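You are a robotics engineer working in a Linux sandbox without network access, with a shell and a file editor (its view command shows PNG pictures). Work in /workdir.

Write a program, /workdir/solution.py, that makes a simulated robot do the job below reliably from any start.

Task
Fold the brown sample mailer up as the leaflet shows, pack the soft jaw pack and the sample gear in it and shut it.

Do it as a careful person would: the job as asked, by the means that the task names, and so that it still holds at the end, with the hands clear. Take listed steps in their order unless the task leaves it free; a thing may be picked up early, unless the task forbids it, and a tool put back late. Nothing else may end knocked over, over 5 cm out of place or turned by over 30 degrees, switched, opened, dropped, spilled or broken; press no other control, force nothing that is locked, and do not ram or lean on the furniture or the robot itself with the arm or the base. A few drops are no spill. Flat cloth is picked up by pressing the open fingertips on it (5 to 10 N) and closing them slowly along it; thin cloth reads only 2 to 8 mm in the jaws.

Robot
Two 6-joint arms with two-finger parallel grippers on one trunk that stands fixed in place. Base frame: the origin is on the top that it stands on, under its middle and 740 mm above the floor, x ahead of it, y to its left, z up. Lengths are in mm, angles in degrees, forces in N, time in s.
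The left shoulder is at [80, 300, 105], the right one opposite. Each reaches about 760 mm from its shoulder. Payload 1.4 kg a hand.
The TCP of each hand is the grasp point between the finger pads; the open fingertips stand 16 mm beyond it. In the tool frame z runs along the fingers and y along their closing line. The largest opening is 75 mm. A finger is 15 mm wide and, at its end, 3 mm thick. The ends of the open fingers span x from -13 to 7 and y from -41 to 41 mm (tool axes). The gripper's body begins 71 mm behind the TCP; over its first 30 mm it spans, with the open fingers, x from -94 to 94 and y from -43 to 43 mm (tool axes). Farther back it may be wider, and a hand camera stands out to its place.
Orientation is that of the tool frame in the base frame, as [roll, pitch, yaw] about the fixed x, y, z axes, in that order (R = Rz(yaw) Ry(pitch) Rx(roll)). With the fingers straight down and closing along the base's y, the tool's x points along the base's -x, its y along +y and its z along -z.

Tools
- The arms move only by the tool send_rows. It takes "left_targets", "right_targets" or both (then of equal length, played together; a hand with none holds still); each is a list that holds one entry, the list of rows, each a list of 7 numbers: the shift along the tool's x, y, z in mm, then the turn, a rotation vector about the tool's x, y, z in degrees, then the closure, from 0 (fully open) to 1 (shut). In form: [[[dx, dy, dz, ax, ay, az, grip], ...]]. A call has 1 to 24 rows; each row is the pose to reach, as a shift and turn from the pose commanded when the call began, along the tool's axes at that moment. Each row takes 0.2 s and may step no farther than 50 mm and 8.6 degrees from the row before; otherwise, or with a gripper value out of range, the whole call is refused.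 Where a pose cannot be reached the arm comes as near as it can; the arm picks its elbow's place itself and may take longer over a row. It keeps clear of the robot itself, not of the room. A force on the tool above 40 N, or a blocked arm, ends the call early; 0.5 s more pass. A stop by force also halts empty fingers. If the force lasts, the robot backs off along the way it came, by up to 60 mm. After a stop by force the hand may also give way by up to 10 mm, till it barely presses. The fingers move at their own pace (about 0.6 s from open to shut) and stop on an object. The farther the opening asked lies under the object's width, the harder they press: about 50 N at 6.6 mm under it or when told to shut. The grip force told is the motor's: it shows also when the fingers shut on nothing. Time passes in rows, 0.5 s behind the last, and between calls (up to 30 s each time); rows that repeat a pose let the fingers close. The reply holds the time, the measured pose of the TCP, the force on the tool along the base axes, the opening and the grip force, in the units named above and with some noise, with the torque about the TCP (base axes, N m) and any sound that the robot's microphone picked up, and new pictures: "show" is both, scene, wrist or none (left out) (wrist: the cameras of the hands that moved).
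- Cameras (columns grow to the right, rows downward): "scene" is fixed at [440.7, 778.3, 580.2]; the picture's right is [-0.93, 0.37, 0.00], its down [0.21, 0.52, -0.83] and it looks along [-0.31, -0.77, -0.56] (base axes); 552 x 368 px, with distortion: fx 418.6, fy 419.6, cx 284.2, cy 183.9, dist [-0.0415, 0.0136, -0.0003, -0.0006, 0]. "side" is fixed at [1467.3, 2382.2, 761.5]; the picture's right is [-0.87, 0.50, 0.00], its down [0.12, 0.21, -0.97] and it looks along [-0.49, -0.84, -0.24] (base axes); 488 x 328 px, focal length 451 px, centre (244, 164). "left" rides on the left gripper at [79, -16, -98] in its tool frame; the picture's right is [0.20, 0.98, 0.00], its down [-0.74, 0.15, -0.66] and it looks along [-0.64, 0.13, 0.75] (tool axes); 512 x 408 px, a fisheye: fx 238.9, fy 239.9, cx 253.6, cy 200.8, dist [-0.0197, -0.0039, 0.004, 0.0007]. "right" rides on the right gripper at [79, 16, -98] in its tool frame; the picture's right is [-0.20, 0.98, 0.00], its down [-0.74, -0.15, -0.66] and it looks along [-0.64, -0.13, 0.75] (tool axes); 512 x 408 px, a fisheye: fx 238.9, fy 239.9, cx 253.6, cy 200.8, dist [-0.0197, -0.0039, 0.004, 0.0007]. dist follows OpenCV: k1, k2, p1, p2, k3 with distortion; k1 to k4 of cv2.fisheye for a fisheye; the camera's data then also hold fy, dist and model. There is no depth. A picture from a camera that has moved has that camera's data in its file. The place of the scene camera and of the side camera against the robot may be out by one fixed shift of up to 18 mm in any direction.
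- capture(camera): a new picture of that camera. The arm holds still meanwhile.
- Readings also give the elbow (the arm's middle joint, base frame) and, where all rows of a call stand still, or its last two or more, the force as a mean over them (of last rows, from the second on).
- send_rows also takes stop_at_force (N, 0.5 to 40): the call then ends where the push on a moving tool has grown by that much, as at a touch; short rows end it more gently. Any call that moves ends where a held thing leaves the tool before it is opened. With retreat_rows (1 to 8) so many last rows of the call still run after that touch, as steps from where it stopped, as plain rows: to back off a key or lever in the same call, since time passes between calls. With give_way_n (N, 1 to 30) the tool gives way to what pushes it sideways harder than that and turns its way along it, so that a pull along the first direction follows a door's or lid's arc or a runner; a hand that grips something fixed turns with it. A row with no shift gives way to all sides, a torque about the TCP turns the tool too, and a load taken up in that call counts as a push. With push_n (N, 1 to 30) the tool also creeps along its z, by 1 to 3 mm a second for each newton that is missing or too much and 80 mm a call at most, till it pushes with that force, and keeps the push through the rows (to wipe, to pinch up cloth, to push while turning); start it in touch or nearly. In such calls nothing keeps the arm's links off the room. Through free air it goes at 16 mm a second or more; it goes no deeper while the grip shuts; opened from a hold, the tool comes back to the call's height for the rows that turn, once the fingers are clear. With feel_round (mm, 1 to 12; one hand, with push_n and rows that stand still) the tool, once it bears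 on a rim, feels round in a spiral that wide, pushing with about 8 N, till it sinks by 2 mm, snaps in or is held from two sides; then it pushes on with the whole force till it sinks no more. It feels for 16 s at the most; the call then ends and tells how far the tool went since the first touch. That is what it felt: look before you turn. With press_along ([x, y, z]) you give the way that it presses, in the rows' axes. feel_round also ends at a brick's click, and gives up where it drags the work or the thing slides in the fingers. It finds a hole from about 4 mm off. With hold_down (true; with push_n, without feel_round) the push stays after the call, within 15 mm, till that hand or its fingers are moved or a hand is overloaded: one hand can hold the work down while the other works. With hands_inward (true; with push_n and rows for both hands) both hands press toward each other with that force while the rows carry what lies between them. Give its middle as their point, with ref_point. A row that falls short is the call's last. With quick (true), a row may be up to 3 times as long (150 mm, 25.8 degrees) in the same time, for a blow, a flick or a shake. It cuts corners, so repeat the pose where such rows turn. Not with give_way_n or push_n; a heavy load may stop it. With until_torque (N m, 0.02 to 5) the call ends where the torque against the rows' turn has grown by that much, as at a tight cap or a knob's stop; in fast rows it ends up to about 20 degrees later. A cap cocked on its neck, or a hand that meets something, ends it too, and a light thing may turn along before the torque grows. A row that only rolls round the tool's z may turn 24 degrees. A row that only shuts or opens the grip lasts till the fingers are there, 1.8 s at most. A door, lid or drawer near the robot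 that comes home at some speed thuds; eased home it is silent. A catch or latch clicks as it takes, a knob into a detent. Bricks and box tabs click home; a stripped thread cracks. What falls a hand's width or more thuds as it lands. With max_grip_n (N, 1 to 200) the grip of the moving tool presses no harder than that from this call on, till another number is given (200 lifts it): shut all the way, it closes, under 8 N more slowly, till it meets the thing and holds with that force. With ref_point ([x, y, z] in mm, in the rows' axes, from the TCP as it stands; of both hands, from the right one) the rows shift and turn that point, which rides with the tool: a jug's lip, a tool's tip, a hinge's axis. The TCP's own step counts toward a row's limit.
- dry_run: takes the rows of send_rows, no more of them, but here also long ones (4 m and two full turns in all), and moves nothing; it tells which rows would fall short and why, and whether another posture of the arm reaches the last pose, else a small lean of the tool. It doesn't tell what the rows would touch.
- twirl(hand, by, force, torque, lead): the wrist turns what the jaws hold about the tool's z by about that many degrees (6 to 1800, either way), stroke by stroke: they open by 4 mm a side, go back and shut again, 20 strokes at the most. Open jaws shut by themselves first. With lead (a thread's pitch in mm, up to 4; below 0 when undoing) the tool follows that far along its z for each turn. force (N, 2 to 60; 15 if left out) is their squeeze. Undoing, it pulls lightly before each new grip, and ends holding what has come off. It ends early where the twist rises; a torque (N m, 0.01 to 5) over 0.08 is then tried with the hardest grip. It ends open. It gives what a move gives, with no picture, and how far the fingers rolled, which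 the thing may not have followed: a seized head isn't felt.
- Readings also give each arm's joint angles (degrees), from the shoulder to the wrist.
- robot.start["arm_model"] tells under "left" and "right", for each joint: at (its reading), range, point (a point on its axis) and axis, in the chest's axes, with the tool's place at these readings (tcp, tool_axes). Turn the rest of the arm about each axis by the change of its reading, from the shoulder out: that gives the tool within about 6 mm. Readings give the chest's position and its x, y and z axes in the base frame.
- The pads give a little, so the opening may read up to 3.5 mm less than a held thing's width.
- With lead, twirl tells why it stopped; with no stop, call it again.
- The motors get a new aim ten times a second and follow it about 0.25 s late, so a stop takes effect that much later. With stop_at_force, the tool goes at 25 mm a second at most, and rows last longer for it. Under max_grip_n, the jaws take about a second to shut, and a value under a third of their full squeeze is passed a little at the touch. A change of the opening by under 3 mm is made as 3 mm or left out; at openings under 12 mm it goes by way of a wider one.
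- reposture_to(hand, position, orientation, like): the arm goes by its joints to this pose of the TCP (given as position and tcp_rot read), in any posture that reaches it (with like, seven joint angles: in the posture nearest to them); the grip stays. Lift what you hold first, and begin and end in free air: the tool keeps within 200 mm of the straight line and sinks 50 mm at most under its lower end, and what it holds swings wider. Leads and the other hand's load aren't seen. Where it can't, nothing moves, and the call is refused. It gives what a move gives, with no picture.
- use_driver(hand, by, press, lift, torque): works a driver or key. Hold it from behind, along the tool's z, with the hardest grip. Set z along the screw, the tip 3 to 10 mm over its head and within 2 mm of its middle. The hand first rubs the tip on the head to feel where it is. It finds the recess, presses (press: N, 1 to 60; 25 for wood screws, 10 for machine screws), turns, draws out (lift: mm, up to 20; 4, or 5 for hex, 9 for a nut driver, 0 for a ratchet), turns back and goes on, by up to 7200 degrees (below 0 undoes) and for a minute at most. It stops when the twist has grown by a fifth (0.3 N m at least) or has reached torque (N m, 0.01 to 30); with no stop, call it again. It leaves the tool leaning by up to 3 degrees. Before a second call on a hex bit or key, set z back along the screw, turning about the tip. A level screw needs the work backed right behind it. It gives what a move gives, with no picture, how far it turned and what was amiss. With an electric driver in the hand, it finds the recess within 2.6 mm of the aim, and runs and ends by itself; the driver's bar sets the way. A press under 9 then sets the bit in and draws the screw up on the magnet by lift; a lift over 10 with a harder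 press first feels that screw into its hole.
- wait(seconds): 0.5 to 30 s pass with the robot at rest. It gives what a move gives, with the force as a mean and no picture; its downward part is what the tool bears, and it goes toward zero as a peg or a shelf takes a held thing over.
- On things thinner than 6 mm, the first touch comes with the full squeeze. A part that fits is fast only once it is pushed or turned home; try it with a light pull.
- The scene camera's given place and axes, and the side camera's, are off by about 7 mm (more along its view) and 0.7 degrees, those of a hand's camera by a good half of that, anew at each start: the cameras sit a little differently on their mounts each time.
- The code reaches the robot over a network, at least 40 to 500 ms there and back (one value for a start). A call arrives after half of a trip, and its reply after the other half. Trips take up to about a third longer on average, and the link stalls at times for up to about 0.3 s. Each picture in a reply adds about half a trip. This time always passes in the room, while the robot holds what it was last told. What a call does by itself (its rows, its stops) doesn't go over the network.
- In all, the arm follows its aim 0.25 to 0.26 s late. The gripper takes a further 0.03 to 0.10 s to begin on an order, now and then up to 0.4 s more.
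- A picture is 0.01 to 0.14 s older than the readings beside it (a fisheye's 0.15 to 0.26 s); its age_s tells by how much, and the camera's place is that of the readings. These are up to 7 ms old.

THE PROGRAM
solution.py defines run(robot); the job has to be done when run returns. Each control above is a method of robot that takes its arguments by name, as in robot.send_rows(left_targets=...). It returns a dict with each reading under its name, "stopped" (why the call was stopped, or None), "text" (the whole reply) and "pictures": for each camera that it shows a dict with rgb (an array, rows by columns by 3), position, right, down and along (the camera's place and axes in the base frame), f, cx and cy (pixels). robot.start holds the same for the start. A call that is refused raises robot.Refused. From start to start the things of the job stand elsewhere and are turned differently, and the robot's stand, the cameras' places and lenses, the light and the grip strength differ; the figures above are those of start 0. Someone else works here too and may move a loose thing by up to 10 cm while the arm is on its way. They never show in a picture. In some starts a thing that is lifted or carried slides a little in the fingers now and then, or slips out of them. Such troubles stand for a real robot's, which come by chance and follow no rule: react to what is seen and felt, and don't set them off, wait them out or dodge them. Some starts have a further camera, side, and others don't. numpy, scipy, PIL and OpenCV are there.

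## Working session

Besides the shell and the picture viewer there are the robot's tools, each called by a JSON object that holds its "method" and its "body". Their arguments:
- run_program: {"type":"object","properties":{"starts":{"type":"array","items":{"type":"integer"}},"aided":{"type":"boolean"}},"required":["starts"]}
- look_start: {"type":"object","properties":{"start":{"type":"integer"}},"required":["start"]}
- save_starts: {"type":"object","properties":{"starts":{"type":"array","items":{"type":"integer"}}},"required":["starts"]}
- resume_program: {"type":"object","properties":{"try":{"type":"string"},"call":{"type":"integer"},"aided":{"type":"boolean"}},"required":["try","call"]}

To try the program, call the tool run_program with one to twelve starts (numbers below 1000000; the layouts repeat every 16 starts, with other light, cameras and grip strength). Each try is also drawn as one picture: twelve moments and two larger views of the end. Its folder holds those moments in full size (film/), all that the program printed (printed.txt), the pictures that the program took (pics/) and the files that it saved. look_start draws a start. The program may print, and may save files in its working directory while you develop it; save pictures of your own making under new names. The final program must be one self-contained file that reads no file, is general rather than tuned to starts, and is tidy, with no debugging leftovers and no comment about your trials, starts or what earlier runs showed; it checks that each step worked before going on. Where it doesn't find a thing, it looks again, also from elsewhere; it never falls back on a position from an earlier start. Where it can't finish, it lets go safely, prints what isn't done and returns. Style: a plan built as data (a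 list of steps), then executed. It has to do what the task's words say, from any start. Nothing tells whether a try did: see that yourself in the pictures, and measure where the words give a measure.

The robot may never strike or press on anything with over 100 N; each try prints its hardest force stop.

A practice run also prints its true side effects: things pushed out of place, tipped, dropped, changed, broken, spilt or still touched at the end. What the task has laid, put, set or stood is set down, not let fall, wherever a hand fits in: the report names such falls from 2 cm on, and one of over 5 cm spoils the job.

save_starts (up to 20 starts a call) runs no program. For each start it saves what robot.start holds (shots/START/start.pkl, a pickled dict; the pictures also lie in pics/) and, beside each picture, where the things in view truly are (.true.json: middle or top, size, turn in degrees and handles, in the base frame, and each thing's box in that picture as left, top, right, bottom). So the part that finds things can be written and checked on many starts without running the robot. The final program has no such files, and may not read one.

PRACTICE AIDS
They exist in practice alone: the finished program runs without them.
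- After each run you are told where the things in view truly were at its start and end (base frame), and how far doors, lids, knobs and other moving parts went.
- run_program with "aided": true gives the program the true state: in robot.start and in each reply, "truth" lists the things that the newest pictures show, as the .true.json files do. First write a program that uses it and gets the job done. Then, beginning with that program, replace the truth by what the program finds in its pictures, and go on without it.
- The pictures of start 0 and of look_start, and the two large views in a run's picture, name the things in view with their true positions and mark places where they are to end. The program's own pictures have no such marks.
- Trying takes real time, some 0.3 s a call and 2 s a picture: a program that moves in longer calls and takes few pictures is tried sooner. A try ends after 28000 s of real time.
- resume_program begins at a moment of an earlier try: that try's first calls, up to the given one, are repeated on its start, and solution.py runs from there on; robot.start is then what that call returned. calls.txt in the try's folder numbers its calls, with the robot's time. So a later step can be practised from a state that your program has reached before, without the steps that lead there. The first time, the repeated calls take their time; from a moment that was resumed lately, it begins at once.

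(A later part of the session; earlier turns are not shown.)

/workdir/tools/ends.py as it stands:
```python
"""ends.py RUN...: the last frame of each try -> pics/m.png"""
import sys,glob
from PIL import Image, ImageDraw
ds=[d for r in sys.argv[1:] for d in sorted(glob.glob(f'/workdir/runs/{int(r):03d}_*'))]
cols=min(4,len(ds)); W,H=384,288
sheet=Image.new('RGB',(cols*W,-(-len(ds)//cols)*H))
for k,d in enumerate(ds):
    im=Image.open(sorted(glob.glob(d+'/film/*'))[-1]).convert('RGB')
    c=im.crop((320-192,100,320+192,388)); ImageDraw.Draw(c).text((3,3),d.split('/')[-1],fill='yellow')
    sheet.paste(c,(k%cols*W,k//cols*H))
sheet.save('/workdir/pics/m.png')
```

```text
truly, parts that move: brown sample mailer right inner wall turns from 90 (shut) to 0 (open) degrees: 0 at the start, 0 to 106.1 on the way, 90.6 at the end; brown sample mailer right wall top turns from 90 (shut) to 0 (open) degrees: 0 at the start, -0.7 to 95.8 on the way, 88.3 at the end; brown sample mailer right front ear turns from 90 (shut) to 0 (open) degrees: -0 at the start, -0 to 151.1 on the way, 89.5 at the end; brown sample mailer right outer wall turns from 90 (shut) to 0 (open) degrees: -0 at the start, -0.2 to 90.4 on the way, 89.5 at the end; brown sample mailer left front ear turns from 90 (shut) to 0 (open) degrees: -0 at the start, -0 to 155.6 on the way, 89.5 at the end; brown sample mailer right back ear turns from 90 (shut) to 0 (open) degrees: 0 at the start, -71.7 to 156.6 on the way, 89.5 at the end; brown sample mailer left inner wall turns from 90 (shut) to 0 (open) degrees: 0 at the start, 0 to 108.2 on the way, 90.4 at the end; brown sample mailer left wall top turns from 90 (shut) to 0 (open) degrees: 0 at the start, -0.5 to 98.1 on the way, 88.9 at the end
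The mailer is folded, packed and shut.

start 105943: the program ran to its end; ended at 887 s after 380 calls; force stops 1, the hardest at 40 N; side effects: none; picture: runs/095_start105943/film.png
truly, at the start (base frame, mm): brown sample mailer middle [292.0, -7.0, 2.0], turned 81.0 degrees; soft jaw pack middle [275.0, 300.0, 10.0], turned -173.0 degrees; brown sample mailer inside top [288.0, -6.0, 3.0], turned 81.0 degrees; sample gear middle [257.0, -308.0, 9.0], turned -96.0 degrees; brown sample mailer right inner wall middle [321.0, 187.0, 2.0], turned to 0.0 degrees (shut 90.0, open 0.0); brown sample mailer right wall top middle [316.0, 154.0, 2.0], turned to 0.0 degrees (shut 90.0, open 0.0); brown sample mailer left front ear middle [359.0, -138.0, 2.0], turned to -0.0 degrees (shut 90.0, open 0.0); brown sample mailer left inner wall middle [263.0, -201.0, 2.0], turned to 0.0 degrees (shut 90.0, open 0.0); brown sample mailer left wall top middle [268.0, -168.0, 2.0], turned to 0.0 degrees (shut 90.0, open 0.0); brown sample mailer right outer wall middle [311.0, 121.0, 2.0], turned to -0.0 degrees (shut 90.0, open 0.0); brown sample mailer right front ear middle [395.0, 99.0, 2.0], turned to -0.0 degrees (shut 90.0, open 0.0); brown sample mailer left outer wall middle [273.0, -135.0, 2.0], turned to -0.0 degrees (shut 90.0, open 0.0); thumb nut middle [315.0, -488.0, 7.0], turned 90.0 degrees; thumb nut middle [250.0, -488.0, 7.0], turned 90.0 degrees; brown sample mailer right back ear middle [225.0, 124.0, 2.0], turned to 0.0 degrees (shut 90.0, open 0.0); knurled work stop middle [210.0, 485.0, 7.0], turned 90.0 degrees
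truly, at the end (base frame, mm): brown sample mailer middle [289.0, 3.0, 2.0], turned -89.0 degrees; soft jaw pack middle [290.0, 35.0, 13.0], turned -179.0 degrees; brown sample mailer inside top [293.0, 3.0, 3.0], turned -89.0 degrees; sample gear middle [294.0, -31.0, 12.0], turned -69.0 degrees; brown sample mailer left wall top middle [288.0, 98.0, 63.0], turned to 90.0 degrees (shut 90.0, open 0.0); brown sample mailer right wall top middle [290.0, -92.0, 63.0], turned to 86.4 degrees (shut 90.0, open 0.0); thumb nut middle [315.0, -488.0, 7.0], turned 90.0 degrees; brown sample mailer left outer wall middle [288.0, 102.0, 32.0], turned to 89.5 degrees (shut 90.0, open 0.0); thumb nut middle [250.0, -488.0, 7.0], turned 90.0 degrees; brown sample mailer right outer wall middle [290.0, -95.0, 32.0], turned to 89.6 degrees (shut 90.0, open 0.0); brown sample mailer left back ear middle [319.0, 99.0, 30.0], turned to 89.5 degrees (shut 90.0, open 0.0); brown sample mailer left inner wall middle [288.0, 95.0, 33.0], turned to 89.3 degrees (shut 90.0, open 0.0); brown sample mailer left lid wing middle [289.0, 91.0, 38.0], turned to 89.0 degrees (shut 90.0, open 0.0); brown sample mailer left front ear middle [256.0, 98.0, 31.0], turned to 89.5 degrees (shut 90.0, open 0.0); brown sample mailer right back ear middle [321.0, -92.0, 30.0], turned to 89.5 degrees (shut 90.0, open 0.0); brown sample mailer right inner wall middle [290.0, -88.0, 33.0], turned to 92.9 degrees (shut 90.0, open 0.0)
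truly, parts that move: brown sample mailer right inner wall turns from 90 (shut) to 0 (open) degrees: 0 at the start, 0 to 104.2 on the way, 92.9 at the end; brown sample mailer right wall top turns from 90 (shut) to 0 (open) degrees: 0 at the start, -0.9 to 95.9 on the way, 86.4 at the end; brown sample mailer left front ear turns from 90 (shut) to 0 (open) degrees: -0 at the start, -0 to 154.9 on the way, 89.5 at the end; brown sample mailer left inner wall turns from 90 (shut) to 0 (open) degrees: 0 at the start, -0.1 to 106.3 on the way, 89.3 at the end; brown sample mailer left wall top turns from 90 (shut) to 0 (open) degrees: 0 at the start, -0.8 to 98.2 on the way, 90 at the end; brown sample mailer right outer wall turns from 90 (shut) to 0 (open) degrees: -0 at the start, -0.2 to 90.4 on the way, 89.6 at the end; brown sample mailer right front ear turns from 90 (shut) to 0 (open) degrees: -0 at the start, -0 to 152 on the way, 89.5 at the end; brown sample mailer left outer wall turns from 90 (shut) to 0 (open) degrees: -0 at the start, -0.2 to 90.4 on the way, 89.5 at the end
Could not make room on the side of the sample gear yet: the sample gear is not where it was.
Could not lift the front wall yet: stopped in row 5 (right hand): the force on the tool passed its limit at 40 N (the readings are from after the stop); the commanded pose is now the measured one.
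Could not lift the front wall yet.
The mailer is folded, packed and shut.

start 118760: the program ran to its end; ended at 827 s after 360 calls; force stops 0; side effects: none; picture: runs/095_start118760/film.png
truly, at the start (base frame, mm): brown sample mailer middle [221.0, 63.0, 2.0], turned 56.0 degrees; soft jaw pack middle [207.0, 379.0, 10.0], turned 68.0 degrees; brown sample mailer inside top [217.0, 66.0, 3.0], turned 56.0 degrees; sample gear middle [336.0, -236.0, 9.0], turned -166.0 degrees; knurled work stop middle [210.0, 585.0, 7.0], turned 90.0 degrees; thumb nut middle [315.0, -388.0, 7.0], turned 90.0 degrees; chuck piston middle [220.0, 675.0, 19.0], turned 90.0 degrees; chuck cover middle [85.0, 620.0, 12.0], turned 110.0 degrees; thumb nut middle [250.0, -388.0, 7.0], turned 90.0 degrees; saddle clamp middle [255.0, -468.0, 8.0], turned 97.0 degrees; ribbed hand grip middle [165.0, -379.0, 24.0], turned 90.0 degrees; knob holder middle [165.0, -378.0, 4.0], turned 90.0 degrees; brown sample mailer right lid wing middle [138.0, 251.0, 2.0], turned to 0.0 degrees (shut 90.0, open 0.0); brown sample mailer left front ear middle [225.0, -84.0, 2.0], turned to -0.0 degrees (shut 90.0, open 0.0); saddle clamp middle [255.0, -543.0, 8.0], turned 85.0 degrees; half shell middle [165.0, -468.0, 8.0], turned 84.0 degrees
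truly, at the end (base frame, mm): brown sample mailer middle [293.0, 8.0, 2.0], turned -91.0 degrees; sample gear middle [295.0, -26.0, 12.0], turned -107.0 degrees; thumb nut middle [315.0, -388.0, 7.0], turned 90.0 degrees; thumb nut middle [250.0, -388.0, 7.0], turned 90.0 degrees; ribbed hand grip middle [165.0, -379.0, 24.0], turned 90.0 degrees; knob holder middle [165.0, -378.0, 4.0], turned 90.0 degrees; saddle clamp middle [255.0, -468.0, 8.0], turned 97.0 degrees; brown sample mailer left wall top middle [294.0, 103.0, 62.0], turned to 91.7 degrees (shut 90.0, open 0.0); brown sample mailer left outer wall middle [294.0, 107.0, 32.0], turned to 89.6 degrees (shut 90.0, open 0.0); brown sample mailer left front ear middle [262.0, 104.0, 31.0], turned to 89.5 degrees (shut 90.0, open 0.0); brown sample mailer right wall top middle [291.0, -87.0, 63.0], turned to 88.9 degrees (shut 90.0, open 0.0); brown sample mailer left inner wall middle [294.0, 100.0, 32.0], turned to 87.6 degrees (shut 90.0, open 0.0); brown sample mailer left back ear middle [325.0, 103.0, 30.0], turned to 89.5 degrees (shut 90.0, open 0.0); brown sample mailer left lid wing middle [295.0, 95.0, 38.0], turned to 91.0 degrees (shut 90.0, open 0.0); brown sample mailer right outer wall middle [291.0, -90.0, 32.0], turned to 89.5 degrees (shut 90.0, open 0.0); brown sample mailer right inner wall middle [291.0, -83.0, 33.0], turned to 90.4 degrees (shut 90.0, open 0.0)
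truly, parts that move: brown sample mailer right lid wing turns from 90 (shut) to 0 (open) degrees: 0 at the start, 0 to 159.1 on the way, 90.7 at the end; brown sample mailer left front ear turns from 90 (shut) to 0 (open) degrees: -0 at the start, -0 to 156.5 on the way, 89.5 at the end; brown sample mailer right wall top turns from 90 (shut) to 0 (open) degrees: 0 at the start, -1.3 to 95.6 on the way, 88.9 at the end; brown sample mailer right outer wall turns from 90 (shut) to 0 (open) degrees: -0 at the start, -0.2 to 90.4 on the way, 89.5 at the end; brown sample mailer right inner wall turns from 90 (shut) to 0 (open) degrees: 0 at the start, 0 to 109.9 on the way, 90.4 at the end; brown sample mailer right back ear turns from 90 (shut) to 0 (open) degrees: 0 at the start, -53.9 to 157.5 on the way, 89.5 at the end; brown sample mailer right front ear turns from 90 (shut) to 0 (open) degrees: -0 at the start, -0 to 153.4 on the way, 89.5 at the end; brown sample mailer back wall turns from 90 (shut) to 0 (open) degrees: -0 at the start, -0.1 to 154 on the way, 91.2 at the end
The mailer is folded, packed and shut.

start 126377: the program ran to its end; ended at 819 s after 373 calls; force stops 0; side effects: none; picture: runs/095_start126377/film.png
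truly, at the start (base frame, mm): brown sample mailer middle [239.0, 95.0, 2.0], turned 111.0 degrees; soft jaw pack middle [331.0, 374.0, 10.0], turned -71.0 degrees; brown sample mailer inside top [235.0, 93.0, 3.0], turned 111.0 degrees; sample gear middle [151.0, -178.0, 9.0], turned 19.0 degrees; thumb nut middle [315.0, -388.0, 7.0], turned 90.0 degrees; brown sample mailer right front ear middle [276.0, 237.0, 2.0], turned to -0.0 degrees (shut 90.0, open 0.0); thumb nut middle [250.0, -388.0, 7.0], turned 90.0 degrees; brown sample mailer front wall middle [320.0, 126.0, 2.0], turned to 0.0 degrees (shut 90.0, open 0.0); brown sample mailer right outer wall middle [193.0, 215.0, 2.0], turned to -0.0 degrees (shut 90.0, open 0.0); saddle clamp middle [255.0, -468.0, 8.0], turned 97.0 degrees; brown sample mailer right wall top middle [181.0, 247.0, 2.0], turned to 0.0 degrees (shut 90.0, open 0.0); brown sample mailer right inner wall middle [169.0, 278.0, 2.0], turned to 0.0 degrees (shut 90.0, open 0.0); brown sample mailer left inner wall middle [309.0, -88.0, 2.0], turned to 0.0 degrees (shut 90.0, open 0.0); ribbed hand grip middle [165.0, -379.0, 24.0], turned 90.0 degrees; knob holder middle [165.0, -378.0, 4.0], turned 90.0 degrees; brown sample mailer left wall top middle [297.0, -57.0, 2.0], turned to 0.0 degrees (shut 90.0, open 0.0)
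truly, at the end (base frame, mm): brown sample mailer middle [292.0, 12.0, 2.0], turned -92.0 degrees; soft jaw pack middle [293.0, 44.0, 13.0], turned -1.0 degrees; brown sample mailer inside top [296.0, 12.0, 3.0], turned -92.0 degrees; sample gear middle [295.0, -22.0, 12.0], turned 76.0 degrees; thumb nut middle [315.0, -388.0, 7.0], turned 90.0 degrees; thumb nut middle [250.0, -388.0, 7.0], turned 90.0 degrees; ribbed hand grip middle [165.0, -379.0, 24.0], turned 90.0 degrees; knob holder middle [165.0, -378.0, 4.0], turned 90.0 degrees; brown sample mailer left wall top middle [296.0, 107.0, 63.0], turned to 86.3 degrees (shut 90.0, open 0.0); saddle clamp middle [255.0, -468.0, 8.0], turned 97.0 degrees; brown sample mailer left outer wall middle [296.0, 110.0, 32.0], turned to 89.6 degrees (shut 90.0, open 0.0); brown sample mailer left front ear middle [264.0, 108.0, 31.0], turned to 89.5 degrees (shut 90.0, open 0.0); brown sample mailer left inner wall middle [295.0, 103.0, 33.0], turned to 93.0 degrees (shut 90.0, open 0.0); brown sample mailer left back ear middle [326.0, 106.0, 30.0], turned to 89.5 degrees (shut 90.0, open 0.0); brown sample mailer left lid wing middle [296.0, 98.0, 38.0], turned to 90.6 degrees (shut 90.0, open 0.0); brown sample mailer right wall top middle [289.0, -83.0, 63.0], turned to 85.0 degrees (shut 90.0, open 0.0)
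truly, parts that move: brown sample mailer right front ear turns from 90 (shut) to 0 (open) degrees: -0 at the start, -0 to 152.1 on the way, 89.5 at the end; brown sample mailer front wall turns from 90 (shut) to 0 (open) degrees: 0 at the start, 0 to 132.1 on the way, 89.2 at the end; brown sample mailer right outer wall turns from 90 (shut) to 0 (open) degrees: -0 at the start, -0.2 to 90.4 on the way, 89.6 at the end; brown sample mailer right wall top turns from 90 (shut) to 0 (open) degrees: 0 at the start, -0.9 to 95.9 on the way, 85 at the end; brown sample mailer right inner wall turns from 90 (shut) to 0 (open) degrees: 0 at the start, 0 to 106 on the way, 94.3 at the end; brown sample mailer left inner wall turns from 90 (shut) to 0 (open) degrees: 0 at the start, 0 to 110.5 on the way, 93 at the end; brown sample mailer left wall top turns from 90 (shut) to 0 (open) degrees: 0 at the start, -1.3 to 91.5 on the way, 86.3 at the end; brown sample mailer right back ear turns from 90 (shut) to 0 (open) degrees: 0 at the start, -38.2 to 149.8 on the way, 89.5 at the end
Could not lift the edge of the second side yet.
Could not pack the soft jaw pack yet: the soft jaw pack is not where it was.
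The mailer is folded, packed and shut.

start 134970: the program ran to its end; ended at 859 s after 378 calls; force stops 0; side effects: none; picture: runs/095_start134970/film.png
truly, at the start (base frame, mm): brown sample mailer middle [252.0, 108.0, 2.0], turned 121.0 degrees; soft jaw pack middle [298.0, 379.0, 10.0], turned -147.0 degrees; brown sample mailer inside top [248.0, 106.0, 3.0], turned 121.0 degrees; sample gear middle [145.0, -188.0, 9.0], turned -24.0 degrees; thumb nut middle [315.0, -388.0, 7.0], turned 90.0 degrees; brown sample mailer right front ear middle [263.0, 255.0, 2.0], turned to -0.0 degrees (shut 90.0, open 0.0); brown sample mailer front wall middle [326.0, 153.0, 2.0], turned to 0.0 degrees (shut 90.0, open 0.0); thumb nut middle [250.0, -388.0, 7.0], turned 90.0 degrees; saddle clamp middle [255.0, -468.0, 8.0], turned 97.0 degrees; brown sample mailer right outer wall middle [185.0, 219.0, 2.0], turned to -0.0 degrees (shut 90.0, open 0.0); brown sample mailer right wall top middle [168.0, 248.0, 2.0], turned to 0.0 degrees (shut 90.0, open 0.0); ribbed hand grip middle [165.0, -379.0, 24.0], turned 90.0 degrees; brown sample mailer left inner wall middle [353.0, -60.0, 2.0], turned to 0.0 degrees (shut 90.0, open 0.0); brown sample mailer right inner wall middle [151.0, 276.0, 2.0], turned to 0.0 degrees (shut 90.0, open 0.0); brown sample mailer left front ear middle [387.0, 50.0, 2.0], turned to -0.0 degrees (shut 90.0, open 0.0); knob holder middle [165.0, -378.0, 4.0], turned 90.0 degrees
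truly, at the end (base frame, mm): brown sample mailer middle [284.0, -6.0, 2.0], turned -88.0 degrees; soft jaw pack middle [286.0, 27.0, 13.0], turned -178.0 degrees; brown sample mailer inside top [288.0, -6.0, 3.0], turned -88.0 degrees; sample gear middle [293.0, -39.0, 12.0], turned 22.0 degrees; thumb nut middle [315.0, -388.0, 7.0], turned 90.0 degrees; thumb nut middle [250.0, -388.0, 7.0], turned 90.0 degrees; ribbed hand grip middle [165.0, -379.0, 24.0], turned 90.0 degrees; knob holder middle [165.0, -378.0, 4.0], turned 90.0 degrees; saddle clamp middle [255.0, -468.0, 8.0], turned 97.0 degrees; brown sample mailer right wall top middle [287.0, -101.0, 63.0], turned to 87.9 degrees (shut 90.0, open 0.0); brown sample mailer right outer wall middle [287.0, -104.0, 32.0], turned to 89.5 degrees (shut 90.0, open 0.0); brown sample mailer left wall top middle [280.0, 89.0, 63.0], turned to 83.3 degrees (shut 90.0, open 0.0); brown sample mailer right front ear middle [255.0, -102.0, 31.0], turned to 89.5 degrees (shut 90.0, open 0.0); brown sample mailer right back ear middle [318.0, -100.0, 30.0], turned to 89.5 degrees (shut 90.0, open 0.0); brown sample mailer right inner wall middle [287.0, -97.0, 33.0], turned to 91.4 degrees (shut 90.0, open 0.0); brown sample mailer right lid wing middle [287.0, -92.0, 38.0], turned to 93.2 degrees (shut 90.0, open 0.0)
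truly, parts that move: brown sample mailer right front ear turns from 90 (shut) to 0 (open) degrees: -0 at the start, -0 to 152.9 on the way, 89.5 at the end; brown sample mailer front wall turns from 90 (shut) to 0 (open) degrees: 0 at the start, 0 to 132.4 on the way, 89.2 at the end; brown sample mailer right outer wall turns from 90 (shut) to 0 (open) degrees: -0 at the start, -0.2 to 90.3 on the way, 89.5 at the end; brown sample mailer right wall top turns from 90 (shut) to 0 (open) degrees: 0 at the start, -0.6 to 98.1 on the way, 87.9 at the end; brown sample mailer left inner wall turns from 90 (shut) to 0 (open) degrees: 0 at the start, 0 to 108.8 on the way, 95.9 at the end; brown sample mailer right inner wall turns from 90 (shut) to 0 (open) degrees: 0 at the start, 0 to 107 on the way, 91.4 at the end; brown sample mailer left front ear turns from 90 (shut) to 0 (open) degrees: -0 at the start, -0 to 155 on the way, 89.5 at the end; brown sample mailer right back ear turns from 90 (shut) to 0 (open) degrees: 0 at the start, -31.7 to 150.2 on the way, 89.5 at the end
Could not find the mailer yet.
The mailer is folded, packed and shut.

start 142587: the program ran to its end; ended at 903 s after 359 calls; force stops 0; side effects: none; picture: runs/095_start142587/film.png
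truly, at the start (base frame, mm): brown sample mailer middle [197.0, -1.0, 2.0], turned 115.0 degrees; soft jaw pack middle [230.0, 321.0, 10.0], turned -50.0 degrees; brown sample mailer inside top [194.0, -3.0, 3.0], turned 115.0 degrees; sample gear middle [228.0, -338.0, 9.0], turned -38.0 degrees; brown sample mailer left inner wall middle [281.0, -179.0, 2.0], turned to 0.0 degrees (shut 90.0, open 0.0); thumb nut middle [265.0, -438.0, 7.0], turned 90.0 degrees; brown sample mailer left wall top middle [267.0, -149.0, 2.0], turned to 0.0 degrees (shut 90.0, open 0.0); brown sample mailer right front ear middle [224.0, 144.0, 2.0], turned to -0.0 degrees (shut 90.0, open 0.0); brown sample mailer left outer wall middle [252.0, -118.0, 2.0], turned to -0.0 degrees (shut 90.0, open 0.0); brown sample mailer left front ear middle [326.0, -73.0, 2.0], turned to -0.0 degrees (shut 90.0, open 0.0); thumb nut middle [200.0, -438.0, 7.0], turned 90.0 degrees; brown sample mailer left back ear middle [171.0, -146.0, 2.0], turned to 0.0 degrees (shut 90.0, open 0.0); brown sample mailer front wall middle [276.0, 36.0, 2.0], turned to 0.0 degrees (shut 90.0, open 0.0); saddle clamp middle [205.0, -518.0, 8.0], turned 97.0 degrees; ribbed hand grip middle [115.0, -429.0, 24.0], turned 90.0 degrees; brown sample mailer right inner wall middle [114.0, 176.0, 2.0], turned to 0.0 degrees (shut 90.0, open 0.0)
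truly, at the end (base frame, mm): brown sample mailer middle [286.0, 2.0, 2.0], turned -88.0 degrees; soft jaw pack middle [289.0, 34.0, 13.0], turned 2.0 degrees; sample gear middle [292.0, -32.0, 12.0], turned 53.0 degrees; thumb nut middle [265.0, -438.0, 7.0], turned 90.0 degrees; thumb nut middle [200.0, -438.0, 7.0], turned 90.0 degrees; brown sample mailer right wall top middle [289.0, -93.0, 63.0], turned to 86.4 degrees (shut 90.0, open 0.0); brown sample mailer left wall top middle [283.0, 98.0, 63.0], turned to 89.0 degrees (shut 90.0, open 0.0); brown sample mailer right outer wall middle [289.0, -96.0, 32.0], turned to 89.6 degrees (shut 90.0, open 0.0); brown sample mailer left outer wall middle [283.0, 101.0, 32.0], turned to 89.5 degrees (shut 90.0, open 0.0); brown sample mailer right front ear middle [257.0, -94.0, 31.0], turned to 89.5 degrees (shut 90.0, open 0.0); brown sample mailer left back ear middle [314.0, 98.0, 30.0], turned to 89.5 degrees (shut 90.0, open 0.0); brown sample mailer right inner wall middle [289.0, -89.0, 33.0], turned to 92.9 degrees (shut 90.0, open 0.0); brown sample mailer right back ear middle [320.0, -92.0, 30.0], turned to 89.5 degrees (shut 90.0, open 0.0); brown sample mailer left inner wall middle [283.0, 94.0, 33.0], turned to 90.4 degrees (shut 90.0, open 0.0); brown sample mailer left front ear middle [251.0, 97.0, 31.0], turned to 89.5 degrees (shut 90.0, open 0.0); brown sample mailer left lid wing middle [284.0, 89.0, 38.0], turned to 91.7 degrees (shut 90.0, open 0.0)
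truly, parts that move: brown sample mailer left inner wall turns from 90 (shut) to 0 (open) degrees: 0 at the start, 0 to 106.5 on the way, 90.4 at the end; brown sample mailer left wall top turns from 90 (shut) to 0 (open) degrees: 0 at the start, -1.1 to 89.7 on the way, 89 at the end; brown sample mailer right front ear turns from 90 (shut) to 0 (open) degrees: -0 at the start, -0 to 153.3 on the way, 89.5 at the end; brown sample mailer left outer wall turns from 90 (shut) to 0 (open) degrees: -0 at the start, -0.2 to 90.4 on the way, 89.5 at the end; brown sample mailer left front ear turns from 90 (shut) to 0 (open) degrees: -0 at the start, -0 to 155 on the way, 89.5 at the end; brown sample mailer left back ear turns from 90 (shut) to 0 (open) degrees: 0 at the start, -31.4 to 153 on the way, 89.5 at the end; brown sample mailer front wall turns from 90 (shut) to 0 (open) degrees: 0 at the start, 0 to 126.3 on the way, 89.2 at the end; brown sample mailer right inner wall turns from 90 (shut) to 0 (open) degrees: 0 at the start, 0 to 109.7 on the way, 92.9 at the end
Could not fold in the ears of the second side yet.
The mailer is folded, packed and shut.

start 150204: the program ran to its end; ended at 884 s after 401 calls; force stops 0; side effects: none; picture: runs/095_start150204/film.png
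truly, at the start (base frame, mm): brown sample mailer middle [242.0, 49.0, 2.0], turned 63.0 degrees; soft jaw pack middle [238.0, 337.0, 10.0], turned 59.0 degrees; brown sample mailer inside top [239.0, 51.0, 3.0], turned 63.0 degrees; sample gear middle [55.0, -159.0, 9.0], turned -108.0 degrees; brown sample mailer right inner wall middle [330.0, 225.0, 2.0], turned to 0.0 degrees (shut 90.0, open 0.0); brown sample mailer right wall top middle [315.0, 195.0, 2.0], turned to 0.0 degrees (shut 90.0, open 0.0); brown sample mailer right outer wall middle [300.0, 165.0, 2.0], turned to -0.0 degrees (shut 90.0, open 0.0); brown sample mailer right front ear middle [372.0, 118.0, 2.0], turned to -0.0 degrees (shut 90.0, open 0.0); thumb nut middle [265.0, -438.0, 7.0], turned 90.0 degrees; brown sample mailer right back ear middle [219.0, 195.0, 2.0], turned to 0.0 degrees (shut 90.0, open 0.0); thumb nut middle [200.0, -438.0, 7.0], turned 90.0 degrees; brown sample mailer left front ear middle [265.0, -96.0, 2.0], turned to -0.0 degrees (shut 90.0, open 0.0); brown sample mailer right lid wing middle [136.0, 224.0, 2.0], turned to 0.0 degrees (shut 90.0, open 0.0); saddle clamp middle [205.0, -518.0, 8.0], turned 97.0 degrees; brown sample mailer front wall middle [320.0, 10.0, 2.0], turned to 0.0 degrees (shut 90.0, open 0.0); brown sample mailer left inner wall middle [155.0, -126.0, 2.0], turned to 0.0 degrees (shut 90.0, open 0.0)
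truly, at the end (base frame, mm): brown sample mailer middle [286.0, -3.0, 2.0], turned -89.0 degrees; soft jaw pack middle [294.0, 27.0, 13.0], turned 1.0 degrees; brown sample mailer inside top [290.0, -3.0, 3.0], turned -89.0 degrees; sample gear middle [289.0, -37.0, 12.0], turned -50.0 degrees; thumb nut middle [265.0, -438.0, 7.0], turned 90.0 degrees; thumb nut middle [200.0, -438.0, 7.0], turned 90.0 degrees; brown sample mailer right wall top middle [288.0, -98.0, 63.0], turned to 88.6 degrees (shut 90.0, open 0.0); brown sample mailer left wall top middle [285.0, 92.0, 63.0], turned to 82.8 degrees (shut 90.0, open 0.0); brown sample mailer right outer wall middle [288.0, -101.0, 32.0], turned to 89.5 degrees (shut 90.0, open 0.0); brown sample mailer left outer wall middle [285.0, 96.0, 32.0], turned to 89.6 degrees (shut 90.0, open 0.0); brown sample mailer left back ear middle [316.0, 93.0, 30.0], turned to 89.5 degrees (shut 90.0, open 0.0); brown sample mailer right back ear middle [318.0, -97.0, 30.0], turned to 89.5 degrees (shut 90.0, open 0.0); brown sample mailer right inner wall middle [287.0, -94.0, 33.0], turned to 90.7 degrees (shut 90.0, open 0.0); brown sample mailer right front ear middle [256.0, -98.0, 31.0], turned to 89.5 degrees (shut 90.0, open 0.0); brown sample mailer left inner wall middle [285.0, 89.0, 33.0], turned to 96.5 degrees (shut 90.0, open 0.0); brown sample mailer right lid wing middle [288.0, -88.0, 38.0], turned to 93.9 degrees (shut 90.0, open 0.0)
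truly, parts that move: brown sample mailer right inner wall turns from 90 (shut) to 0 (open) degrees: 0 at the start, 0 to 111.2 on the way, 90.7 at the end; brown sample mailer right wall top turns from 90 (shut) to 0 (open) degrees: 0 at the start, -1.2 to 97.9 on the way, 88.6 at the end; brown sample mailer right outer wall turns from 90 (shut) to 0 (open) degrees: -0 at the start, -0.3 to 90.4 on the way, 89.5 at the end; brown sample mailer right front ear turns from 90 (shut) to 0 (open) degrees: -0 at the start, -0 to 154.3 on the way, 89.5 at the end; brown sample mailer right back ear turns from 90 (shut) to 0 (open) degrees: 0 at the start, -31.1 to 146.5 on the way, 89.5 at the end; brown sample mailer left front ear turns from 90 (shut) to 0 (open) degrees: -0 at the start, -0 to 157.8 on the way, 89.5 at the end; brown sample mailer right lid wing turns from 90 (shut) to 0 (open) degrees: 0 at the start, 0 to 161.4 on the way, 93.9 at the end; brown sample mailer front wall turns from 90 (shut) to 0 (open) degrees: 0 at the start, 0 to 122.1 on the way, 89.2 at the end
Could not lift the front wall yet.
Could not lift the edge of the second side yet.
Could not fold in the ears of the second side yet.
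The mailer is folded, packed and shut.

start 167821: the program ran to its end; ended at 807 s after 350 calls; force stops 0; side effects: none; picture: runs/095_start167821/film.png
truly, at the start (base frame, mm): brown sample mailer middle [286.0, 4.0, 2.0], turned 84.0 degrees; soft jaw pack middle [365.0, 340.0, 10.0], turned 103.0 degrees; brown sample mailer inside top [282.0, 5.0, 3.0], turned 84.0 degrees; sample gear middle [93.0, -167.0, 9.0], turned 107.0 degrees; brown sample mailer right inner wall middle [305.0, 199.0, 2.0], turned to 0.0 degrees (shut 90.0, open 0.0); brown sample mailer right wall top middle [301.0, 166.0, 2.0], turned to 0.0 degrees (shut 90.0, open 0.0); thumb nut middle [315.0, -438.0, 7.0], turned 90.0 degrees; brown sample mailer left inner wall middle [266.0, -191.0, 2.0], turned to 0.0 degrees (shut 90.0, open 0.0); brown sample mailer left front ear middle [359.0, -123.0, 2.0], turned to -0.0 degrees (shut 90.0, open 0.0); brown sample mailer right front ear middle [382.0, 115.0, 2.0], turned to -0.0 degrees (shut 90.0, open 0.0); brown sample mailer right outer wall middle [298.0, 133.0, 2.0], turned to -0.0 degrees (shut 90.0, open 0.0); brown sample mailer left wall top middle [270.0, -158.0, 2.0], turned to 0.0 degrees (shut 90.0, open 0.0); thumb nut middle [250.0, -438.0, 7.0], turned 90.0 degrees; brown sample mailer left outer wall middle [273.0, -124.0, 2.0], turned to -0.0 degrees (shut 90.0, open 0.0); brown sample mailer right back ear middle [212.0, 132.0, 2.0], turned to 0.0 degrees (shut 90.0, open 0.0); ribbed hand grip middle [165.0, -429.0, 24.0], turned 90.0 degrees
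truly, at the end (base frame, mm): brown sample mailer middle [290.0, -2.0, 2.0], turned -89.0 degrees; soft jaw pack middle [289.0, 29.0, 13.0], turned -177.0 degrees; brown sample mailer inside top [294.0, -2.0, 3.0], turned -89.0 degrees; sample gear middle [296.0, -36.0, 12.0], turned 161.0 degrees; thumb nut middle [315.0, -438.0, 7.0], turned 90.0 degrees; thumb nut middle [250.0, -438.0, 7.0], turned 90.0 degrees; ribbed hand grip middle [165.0, -429.0, 24.0], turned 90.0 degrees; brown sample mailer right wall top middle [292.0, -97.0, 63.0], turned to 87.3 degrees (shut 90.0, open 0.0); brown sample mailer left wall top middle [288.0, 93.0, 63.0], turned to 89.7 degrees (shut 90.0, open 0.0); knob holder middle [165.0, -428.0, 4.0], turned 90.0 degrees; brown sample mailer right outer wall middle [292.0, -100.0, 32.0], turned to 89.6 degrees (shut 90.0, open 0.0); brown sample mailer left outer wall middle [287.0, 97.0, 32.0], turned to 89.5 degrees (shut 90.0, open 0.0); brown sample mailer left back ear middle [318.0, 94.0, 30.0], turned to 89.5 degrees (shut 90.0, open 0.0); brown sample mailer right front ear middle [260.0, -98.0, 31.0], turned to 89.5 degrees (shut 90.0, open 0.0); brown sample mailer right inner wall middle [292.0, -93.0, 33.0], turned to 92.0 degrees (shut 90.0, open 0.0); brown sample mailer right back ear middle [323.0, -96.0, 30.0], turned to 89.5 degrees (shut 90.0, open 0.0)
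truly, parts that move: brown sample mailer right inner wall turns from 90 (shut) to 0 (open) degrees: 0 at the start, 0 to 105.3 on the way, 92 at the end; brown sample mailer right wall top turns from 90 (shut) to 0 (open) degrees: 0 at the start, -0.7 to 98 on the way, 87.3 at the end; brown sample mailer left inner wall turns from 90 (shut) to 0 (open) degrees: 0 at the start, 0 to 107.2 on the way, 89.6 at the end; brown sample mailer left front ear turns from 90 (shut) to 0 (open) degrees: -0 at the start, -0 to 154.7 on the way, 89.5 at the end; brown sample mailer right front ear turns from 90 (shut) to 0 (open) degrees: -0 at the start, -0 to 152.6 on the way, 89.5 at the end; brown sample mailer right outer wall turns from 90 (shut) to 0 (open) degrees: -0 at the start, -0.2 to 90.4 on the way, 89.6 at the end; brown sample mailer left wall top turns from 90 (shut) to 0 (open) degrees: 0 at the start, -0.9 to 96.4 on the way, 89.7 at the end; brown sample mailer left outer wall turns from 90 (shut) to 0 (open) degrees: -0 at the start, -0.2 to 90.4 on the way, 89.5 at the end
The mailer is folded, packed and shut.

start 175438: the program ran to its end; ended at 868 s after 370 calls; force stops 0; side effects: none; picture: runs/095_start175438/film.png
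truly, at the start (base frame, mm): brown sample mailer middle [248.0, 22.0, 2.0], turned 72.0 degrees; soft jaw pack middle [253.0, 323.0, 10.0], turned 149.0 degrees; brown sample mailer inside top [245.0, 23.0, 3.0], turned 72.0 degrees; sample gear middle [252.0, -278.0, 9.0], turned 163.0 degrees; brown sample mailer right inner wall middle [310.0, 208.0, 2.0], turned to 0.0 degrees (shut 90.0, open 0.0); brown sample mailer right wall top middle [300.0, 177.0, 2.0], turned to 0.0 degrees (shut 90.0, open 0.0); brown sample mailer right outer wall middle [289.0, 145.0, 2.0], turned to -0.0 degrees (shut 90.0, open 0.0); brown sample mailer right front ear middle [368.0, 109.0, 2.0], turned to -0.0 degrees (shut 90.0, open 0.0); thumb nut middle [265.0, -438.0, 7.0], turned 90.0 degrees; brown sample mailer left front ear middle [292.0, -119.0, 2.0], turned to -0.0 degrees (shut 90.0, open 0.0); brown sample mailer right back ear middle [205.0, 163.0, 2.0], turned to 0.0 degrees (shut 90.0, open 0.0); thumb nut middle [200.0, -438.0, 7.0], turned 90.0 degrees; brown sample mailer left inner wall middle [186.0, -164.0, 2.0], turned to 0.0 degrees (shut 90.0, open 0.0); brown sample mailer left wall top middle [197.0, -132.0, 2.0], turned to 0.0 degrees (shut 90.0, open 0.0); brown sample mailer left outer wall middle [207.0, -100.0, 2.0], turned to -0.0 degrees (shut 90.0, open 0.0); saddle clamp middle [205.0, -518.0, 8.0], turned 97.0 degrees
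truly, at the end (base frame, mm): brown sample mailer middle [292.0, 9.0, 2.0], turned -92.0 degrees; soft jaw pack middle [293.0, 42.0, 13.0], turned 180.0 degrees; brown sample mailer inside top [296.0, 9.0, 3.0], turned -92.0 degrees; sample gear middle [296.0, -25.0, 12.0], turned -152.0 degrees; thumb nut middle [265.0, -438.0, 7.0], turned 90.0 degrees; thumb nut middle [200.0, -438.0, 7.0], turned 90.0 degrees; brown sample mailer left wall top middle [294.0, 104.0, 63.0], turned to 87.2 degrees (shut 90.0, open 0.0); brown sample mailer left outer wall middle [295.0, 108.0, 32.0], turned to 89.6 degrees (shut 90.0, open 0.0); brown sample mailer left front ear middle [263.0, 105.0, 31.0], turned to 89.5 degrees (shut 90.0, open 0.0); brown sample mailer left inner wall middle [294.0, 101.0, 33.0], turned to 92.1 degrees (shut 90.0, open 0.0); brown sample mailer right wall top middle [289.0, -86.0, 63.0], turned to 88.9 degrees (shut 90.0, open 0.0); brown sample mailer left back ear middle [325.0, 103.0, 30.0], turned to 89.5 degrees (shut 90.0, open 0.0); brown sample mailer left lid wing middle [295.0, 95.0, 38.0], turned to 91.9 degrees (shut 90.0, open 0.0); brown sample mailer right outer wall middle [289.0, -89.0, 32.0], turned to 89.5 degrees (shut 90.0, open 0.0); brown sample mailer right back ear middle [320.0, -87.0, 30.0], turned to 89.5 degrees (shut 90.0, open 0.0); brown sample mailer right inner wall middle [289.0, -82.0, 33.0], turned to 90.4 degrees (shut 90.0, open 0.0)
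truly, parts that move: brown sample mailer right inner wall turns from 90 (shut) to 0 (open) degrees: 0 at the start, 0 to 109.2 on the way, 90.4 at the end; brown sample mailer right wall top turns from 90 (shut) to 0 (open) degrees: 0 at the start, -1.3 to 98.2 on the way, 88.9 at the end; brown sample mailer right outer wall turns from 90 (shut) to 0 (open) degrees: -0 at the start, -0.2 to 90.4 on the way, 89.5 at the end; brown sample mailer right front ear turns from 90 (shut) to 0 (open) degrees: -0 at the start, -0 to 151.5 on the way, 89.5 at the end; brown sample mailer left front ear turns from 90 (shut) to 0 (open) degrees: -0 at the start, -0 to 155.7 on the way, 89.5 at the end; brown sample mailer right back ear turns from 90 (shut) to 0 (open) degrees: 0 at the start, -65.6 to 149.1 on the way, 89.5 at the end; brown sample mailer left inner wall turns from 90 (shut) to 0 (open) degrees: 0 at the start, 0 to 108.6 on the way, 92.1 at the end; brown sample mailer left wall top turns from 90 (shut) to 0 (open) degrees: 0 at the start, -1 to 95.5 on the way, 87.2 at the end
Could not lift the edge of the second side yet.
The mailer is folded, packed and shut.

start 183055: the program ran to its end; ended at 926 s after 421 calls; force stops 0; side effects: none; picture: runs/095_start183055/film.png
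truly, at the start (base frame, mm): brown sample mailer middle [251.0, 106.0, 2.0], turned 126.0 degrees; soft jaw pack middle [238.0, 380.0, 10.0], turned 47.0 degrees; brown sample mailer inside top [248.0, 104.0, 3.0], turned 126.0 degrees; sample gear middle [245.0, -251.0, 9.0], turned -63.0 degrees; knurled work stop middle [210.0, 585.0, 7.0], turned 90.0 degrees; thumb nut middle [315.0, -388.0, 7.0], turned 90.0 degrees; chuck cover middle [85.0, 620.0, 12.0], turned 110.0 degrees; chuck piston middle [220.0, 675.0, 19.0], turned 90.0 degrees; thumb nut middle [250.0, -388.0, 7.0], turned 90.0 degrees; saddle clamp middle [255.0, -468.0, 8.0], turned 97.0 degrees; ribbed hand grip middle [165.0, -379.0, 24.0], turned 90.0 degrees; brown sample mailer left inner wall middle [367.0, -52.0, 2.0], turned to 0.0 degrees (shut 90.0, open 0.0); knob holder middle [165.0, -378.0, 4.0], turned 90.0 degrees; brown sample mailer right inner wall middle [135.0, 264.0, 2.0], turned to 0.0 degrees (shut 90.0, open 0.0); brown sample mailer right front ear middle [249.0, 253.0, 2.0], turned to -0.0 degrees (shut 90.0, open 0.0); brown sample mailer left wall top middle [347.0, -25.0, 2.0], turned to 0.0 degrees (shut 90.0, open 0.0)
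truly, at the end (base frame, mm): brown sample mailer middle [268.0, -5.0, 2.0], turned -90.0 degrees; soft jaw pack middle [267.0, 26.0, 13.0], turned 1.0 degrees; brown sample mailer inside top [272.0, -5.0, 3.0], turned -90.0 degrees; sample gear middle [272.0, -42.0, 12.0], turned -61.0 degrees; thumb nut middle [250.0, -388.0, 7.0], turned 90.0 degrees; thumb nut middle [315.0, -388.0, 7.0], turned 90.0 degrees; ribbed hand grip middle [165.0, -379.0, 24.0], turned 90.0 degrees; knob holder middle [165.0, -378.0, 4.0], turned 90.0 degrees; saddle clamp middle [255.0, -468.0, 8.0], turned 97.0 degrees; brown sample mailer right wall top middle [267.0, -101.0, 63.0], turned to 87.5 degrees (shut 90.0, open 0.0); brown sample mailer left wall top middle [268.0, 90.0, 63.0], turned to 89.2 degrees (shut 90.0, open 0.0); brown sample mailer right outer wall middle [267.0, -104.0, 32.0], turned to 89.5 degrees (shut 90.0, open 0.0); half shell middle [165.0, -468.0, 8.0], turned 84.0 degrees; brown sample mailer left outer wall middle [268.0, 93.0, 32.0], turned to 89.5 degrees (shut 90.0, open 0.0); brown sample mailer right back ear middle [298.0, -101.0, 30.0], turned to 89.5 degrees (shut 90.0, open 0.0); brown sample mailer left back ear middle [299.0, 90.0, 30.0], turned to 89.5 degrees (shut 90.0, open 0.0)
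truly, parts that move: brown sample mailer left inner wall turns from 90 (shut) to 0 (open) degrees: 0 at the start, 0 to 107.9 on the way, 90.1 at the end; brown sample mailer right inner wall turns from 90 (shut) to 0 (open) degrees: 0 at the start, 0 to 110.8 on the way, 91.4 at the end; brown sample mailer right front ear turns from 90 (shut) to 0 (open) degrees: -0 at the start, -0 to 153.9 on the way, 89.5 at the end; brown sample mailer left wall top turns from 90 (shut) to 0 (open) degrees: 0 at the start, -1.4 to 97.4 on the way, 89.2 at the end; brown sample mailer front wall turns from 90 (shut) to 0 (open) degrees: 0 at the start, 0 to 132.6 on the way, 89.3 at the end; brown sample mailer right outer wall turns from 90 (shut) to 0 (open) degrees: -0 at the start, -0.2 to 90.4 on the way, 89.5 at the end; brown sample mailer right wall top turns from 90 (shut) to 0 (open) degrees: 0 at the start, -0.8 to 98.1 on the way, 87.5 at the end; brown sample mailer right back ear turns from 90 (shut) to 0 (open) degrees: 0 at the start, -72 to 156.9 on the way, 89.5 at the end
Could not pack the soft jaw pack yet: the soft jaw pack is not where it was.
Could not fold in the first wing yet.
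The mailer is folded, packed and shut.
```

```bash
cd /workdir && cmp solution.py /tmp/final_095.py && echo same && python3 tools/ends.py 95 && ls runs | grep 095 && ls runs/095_start118760
```

```text
same
095_start105943
095_start118760
095_start126377
095_start134970
095_start142587
095_start150204
095_start167821
095_start175438
095_start183055
095_start73908
095_start84517
095_start91222
calls.txt
film
film.png
pics
printed.txt
solution.py
```

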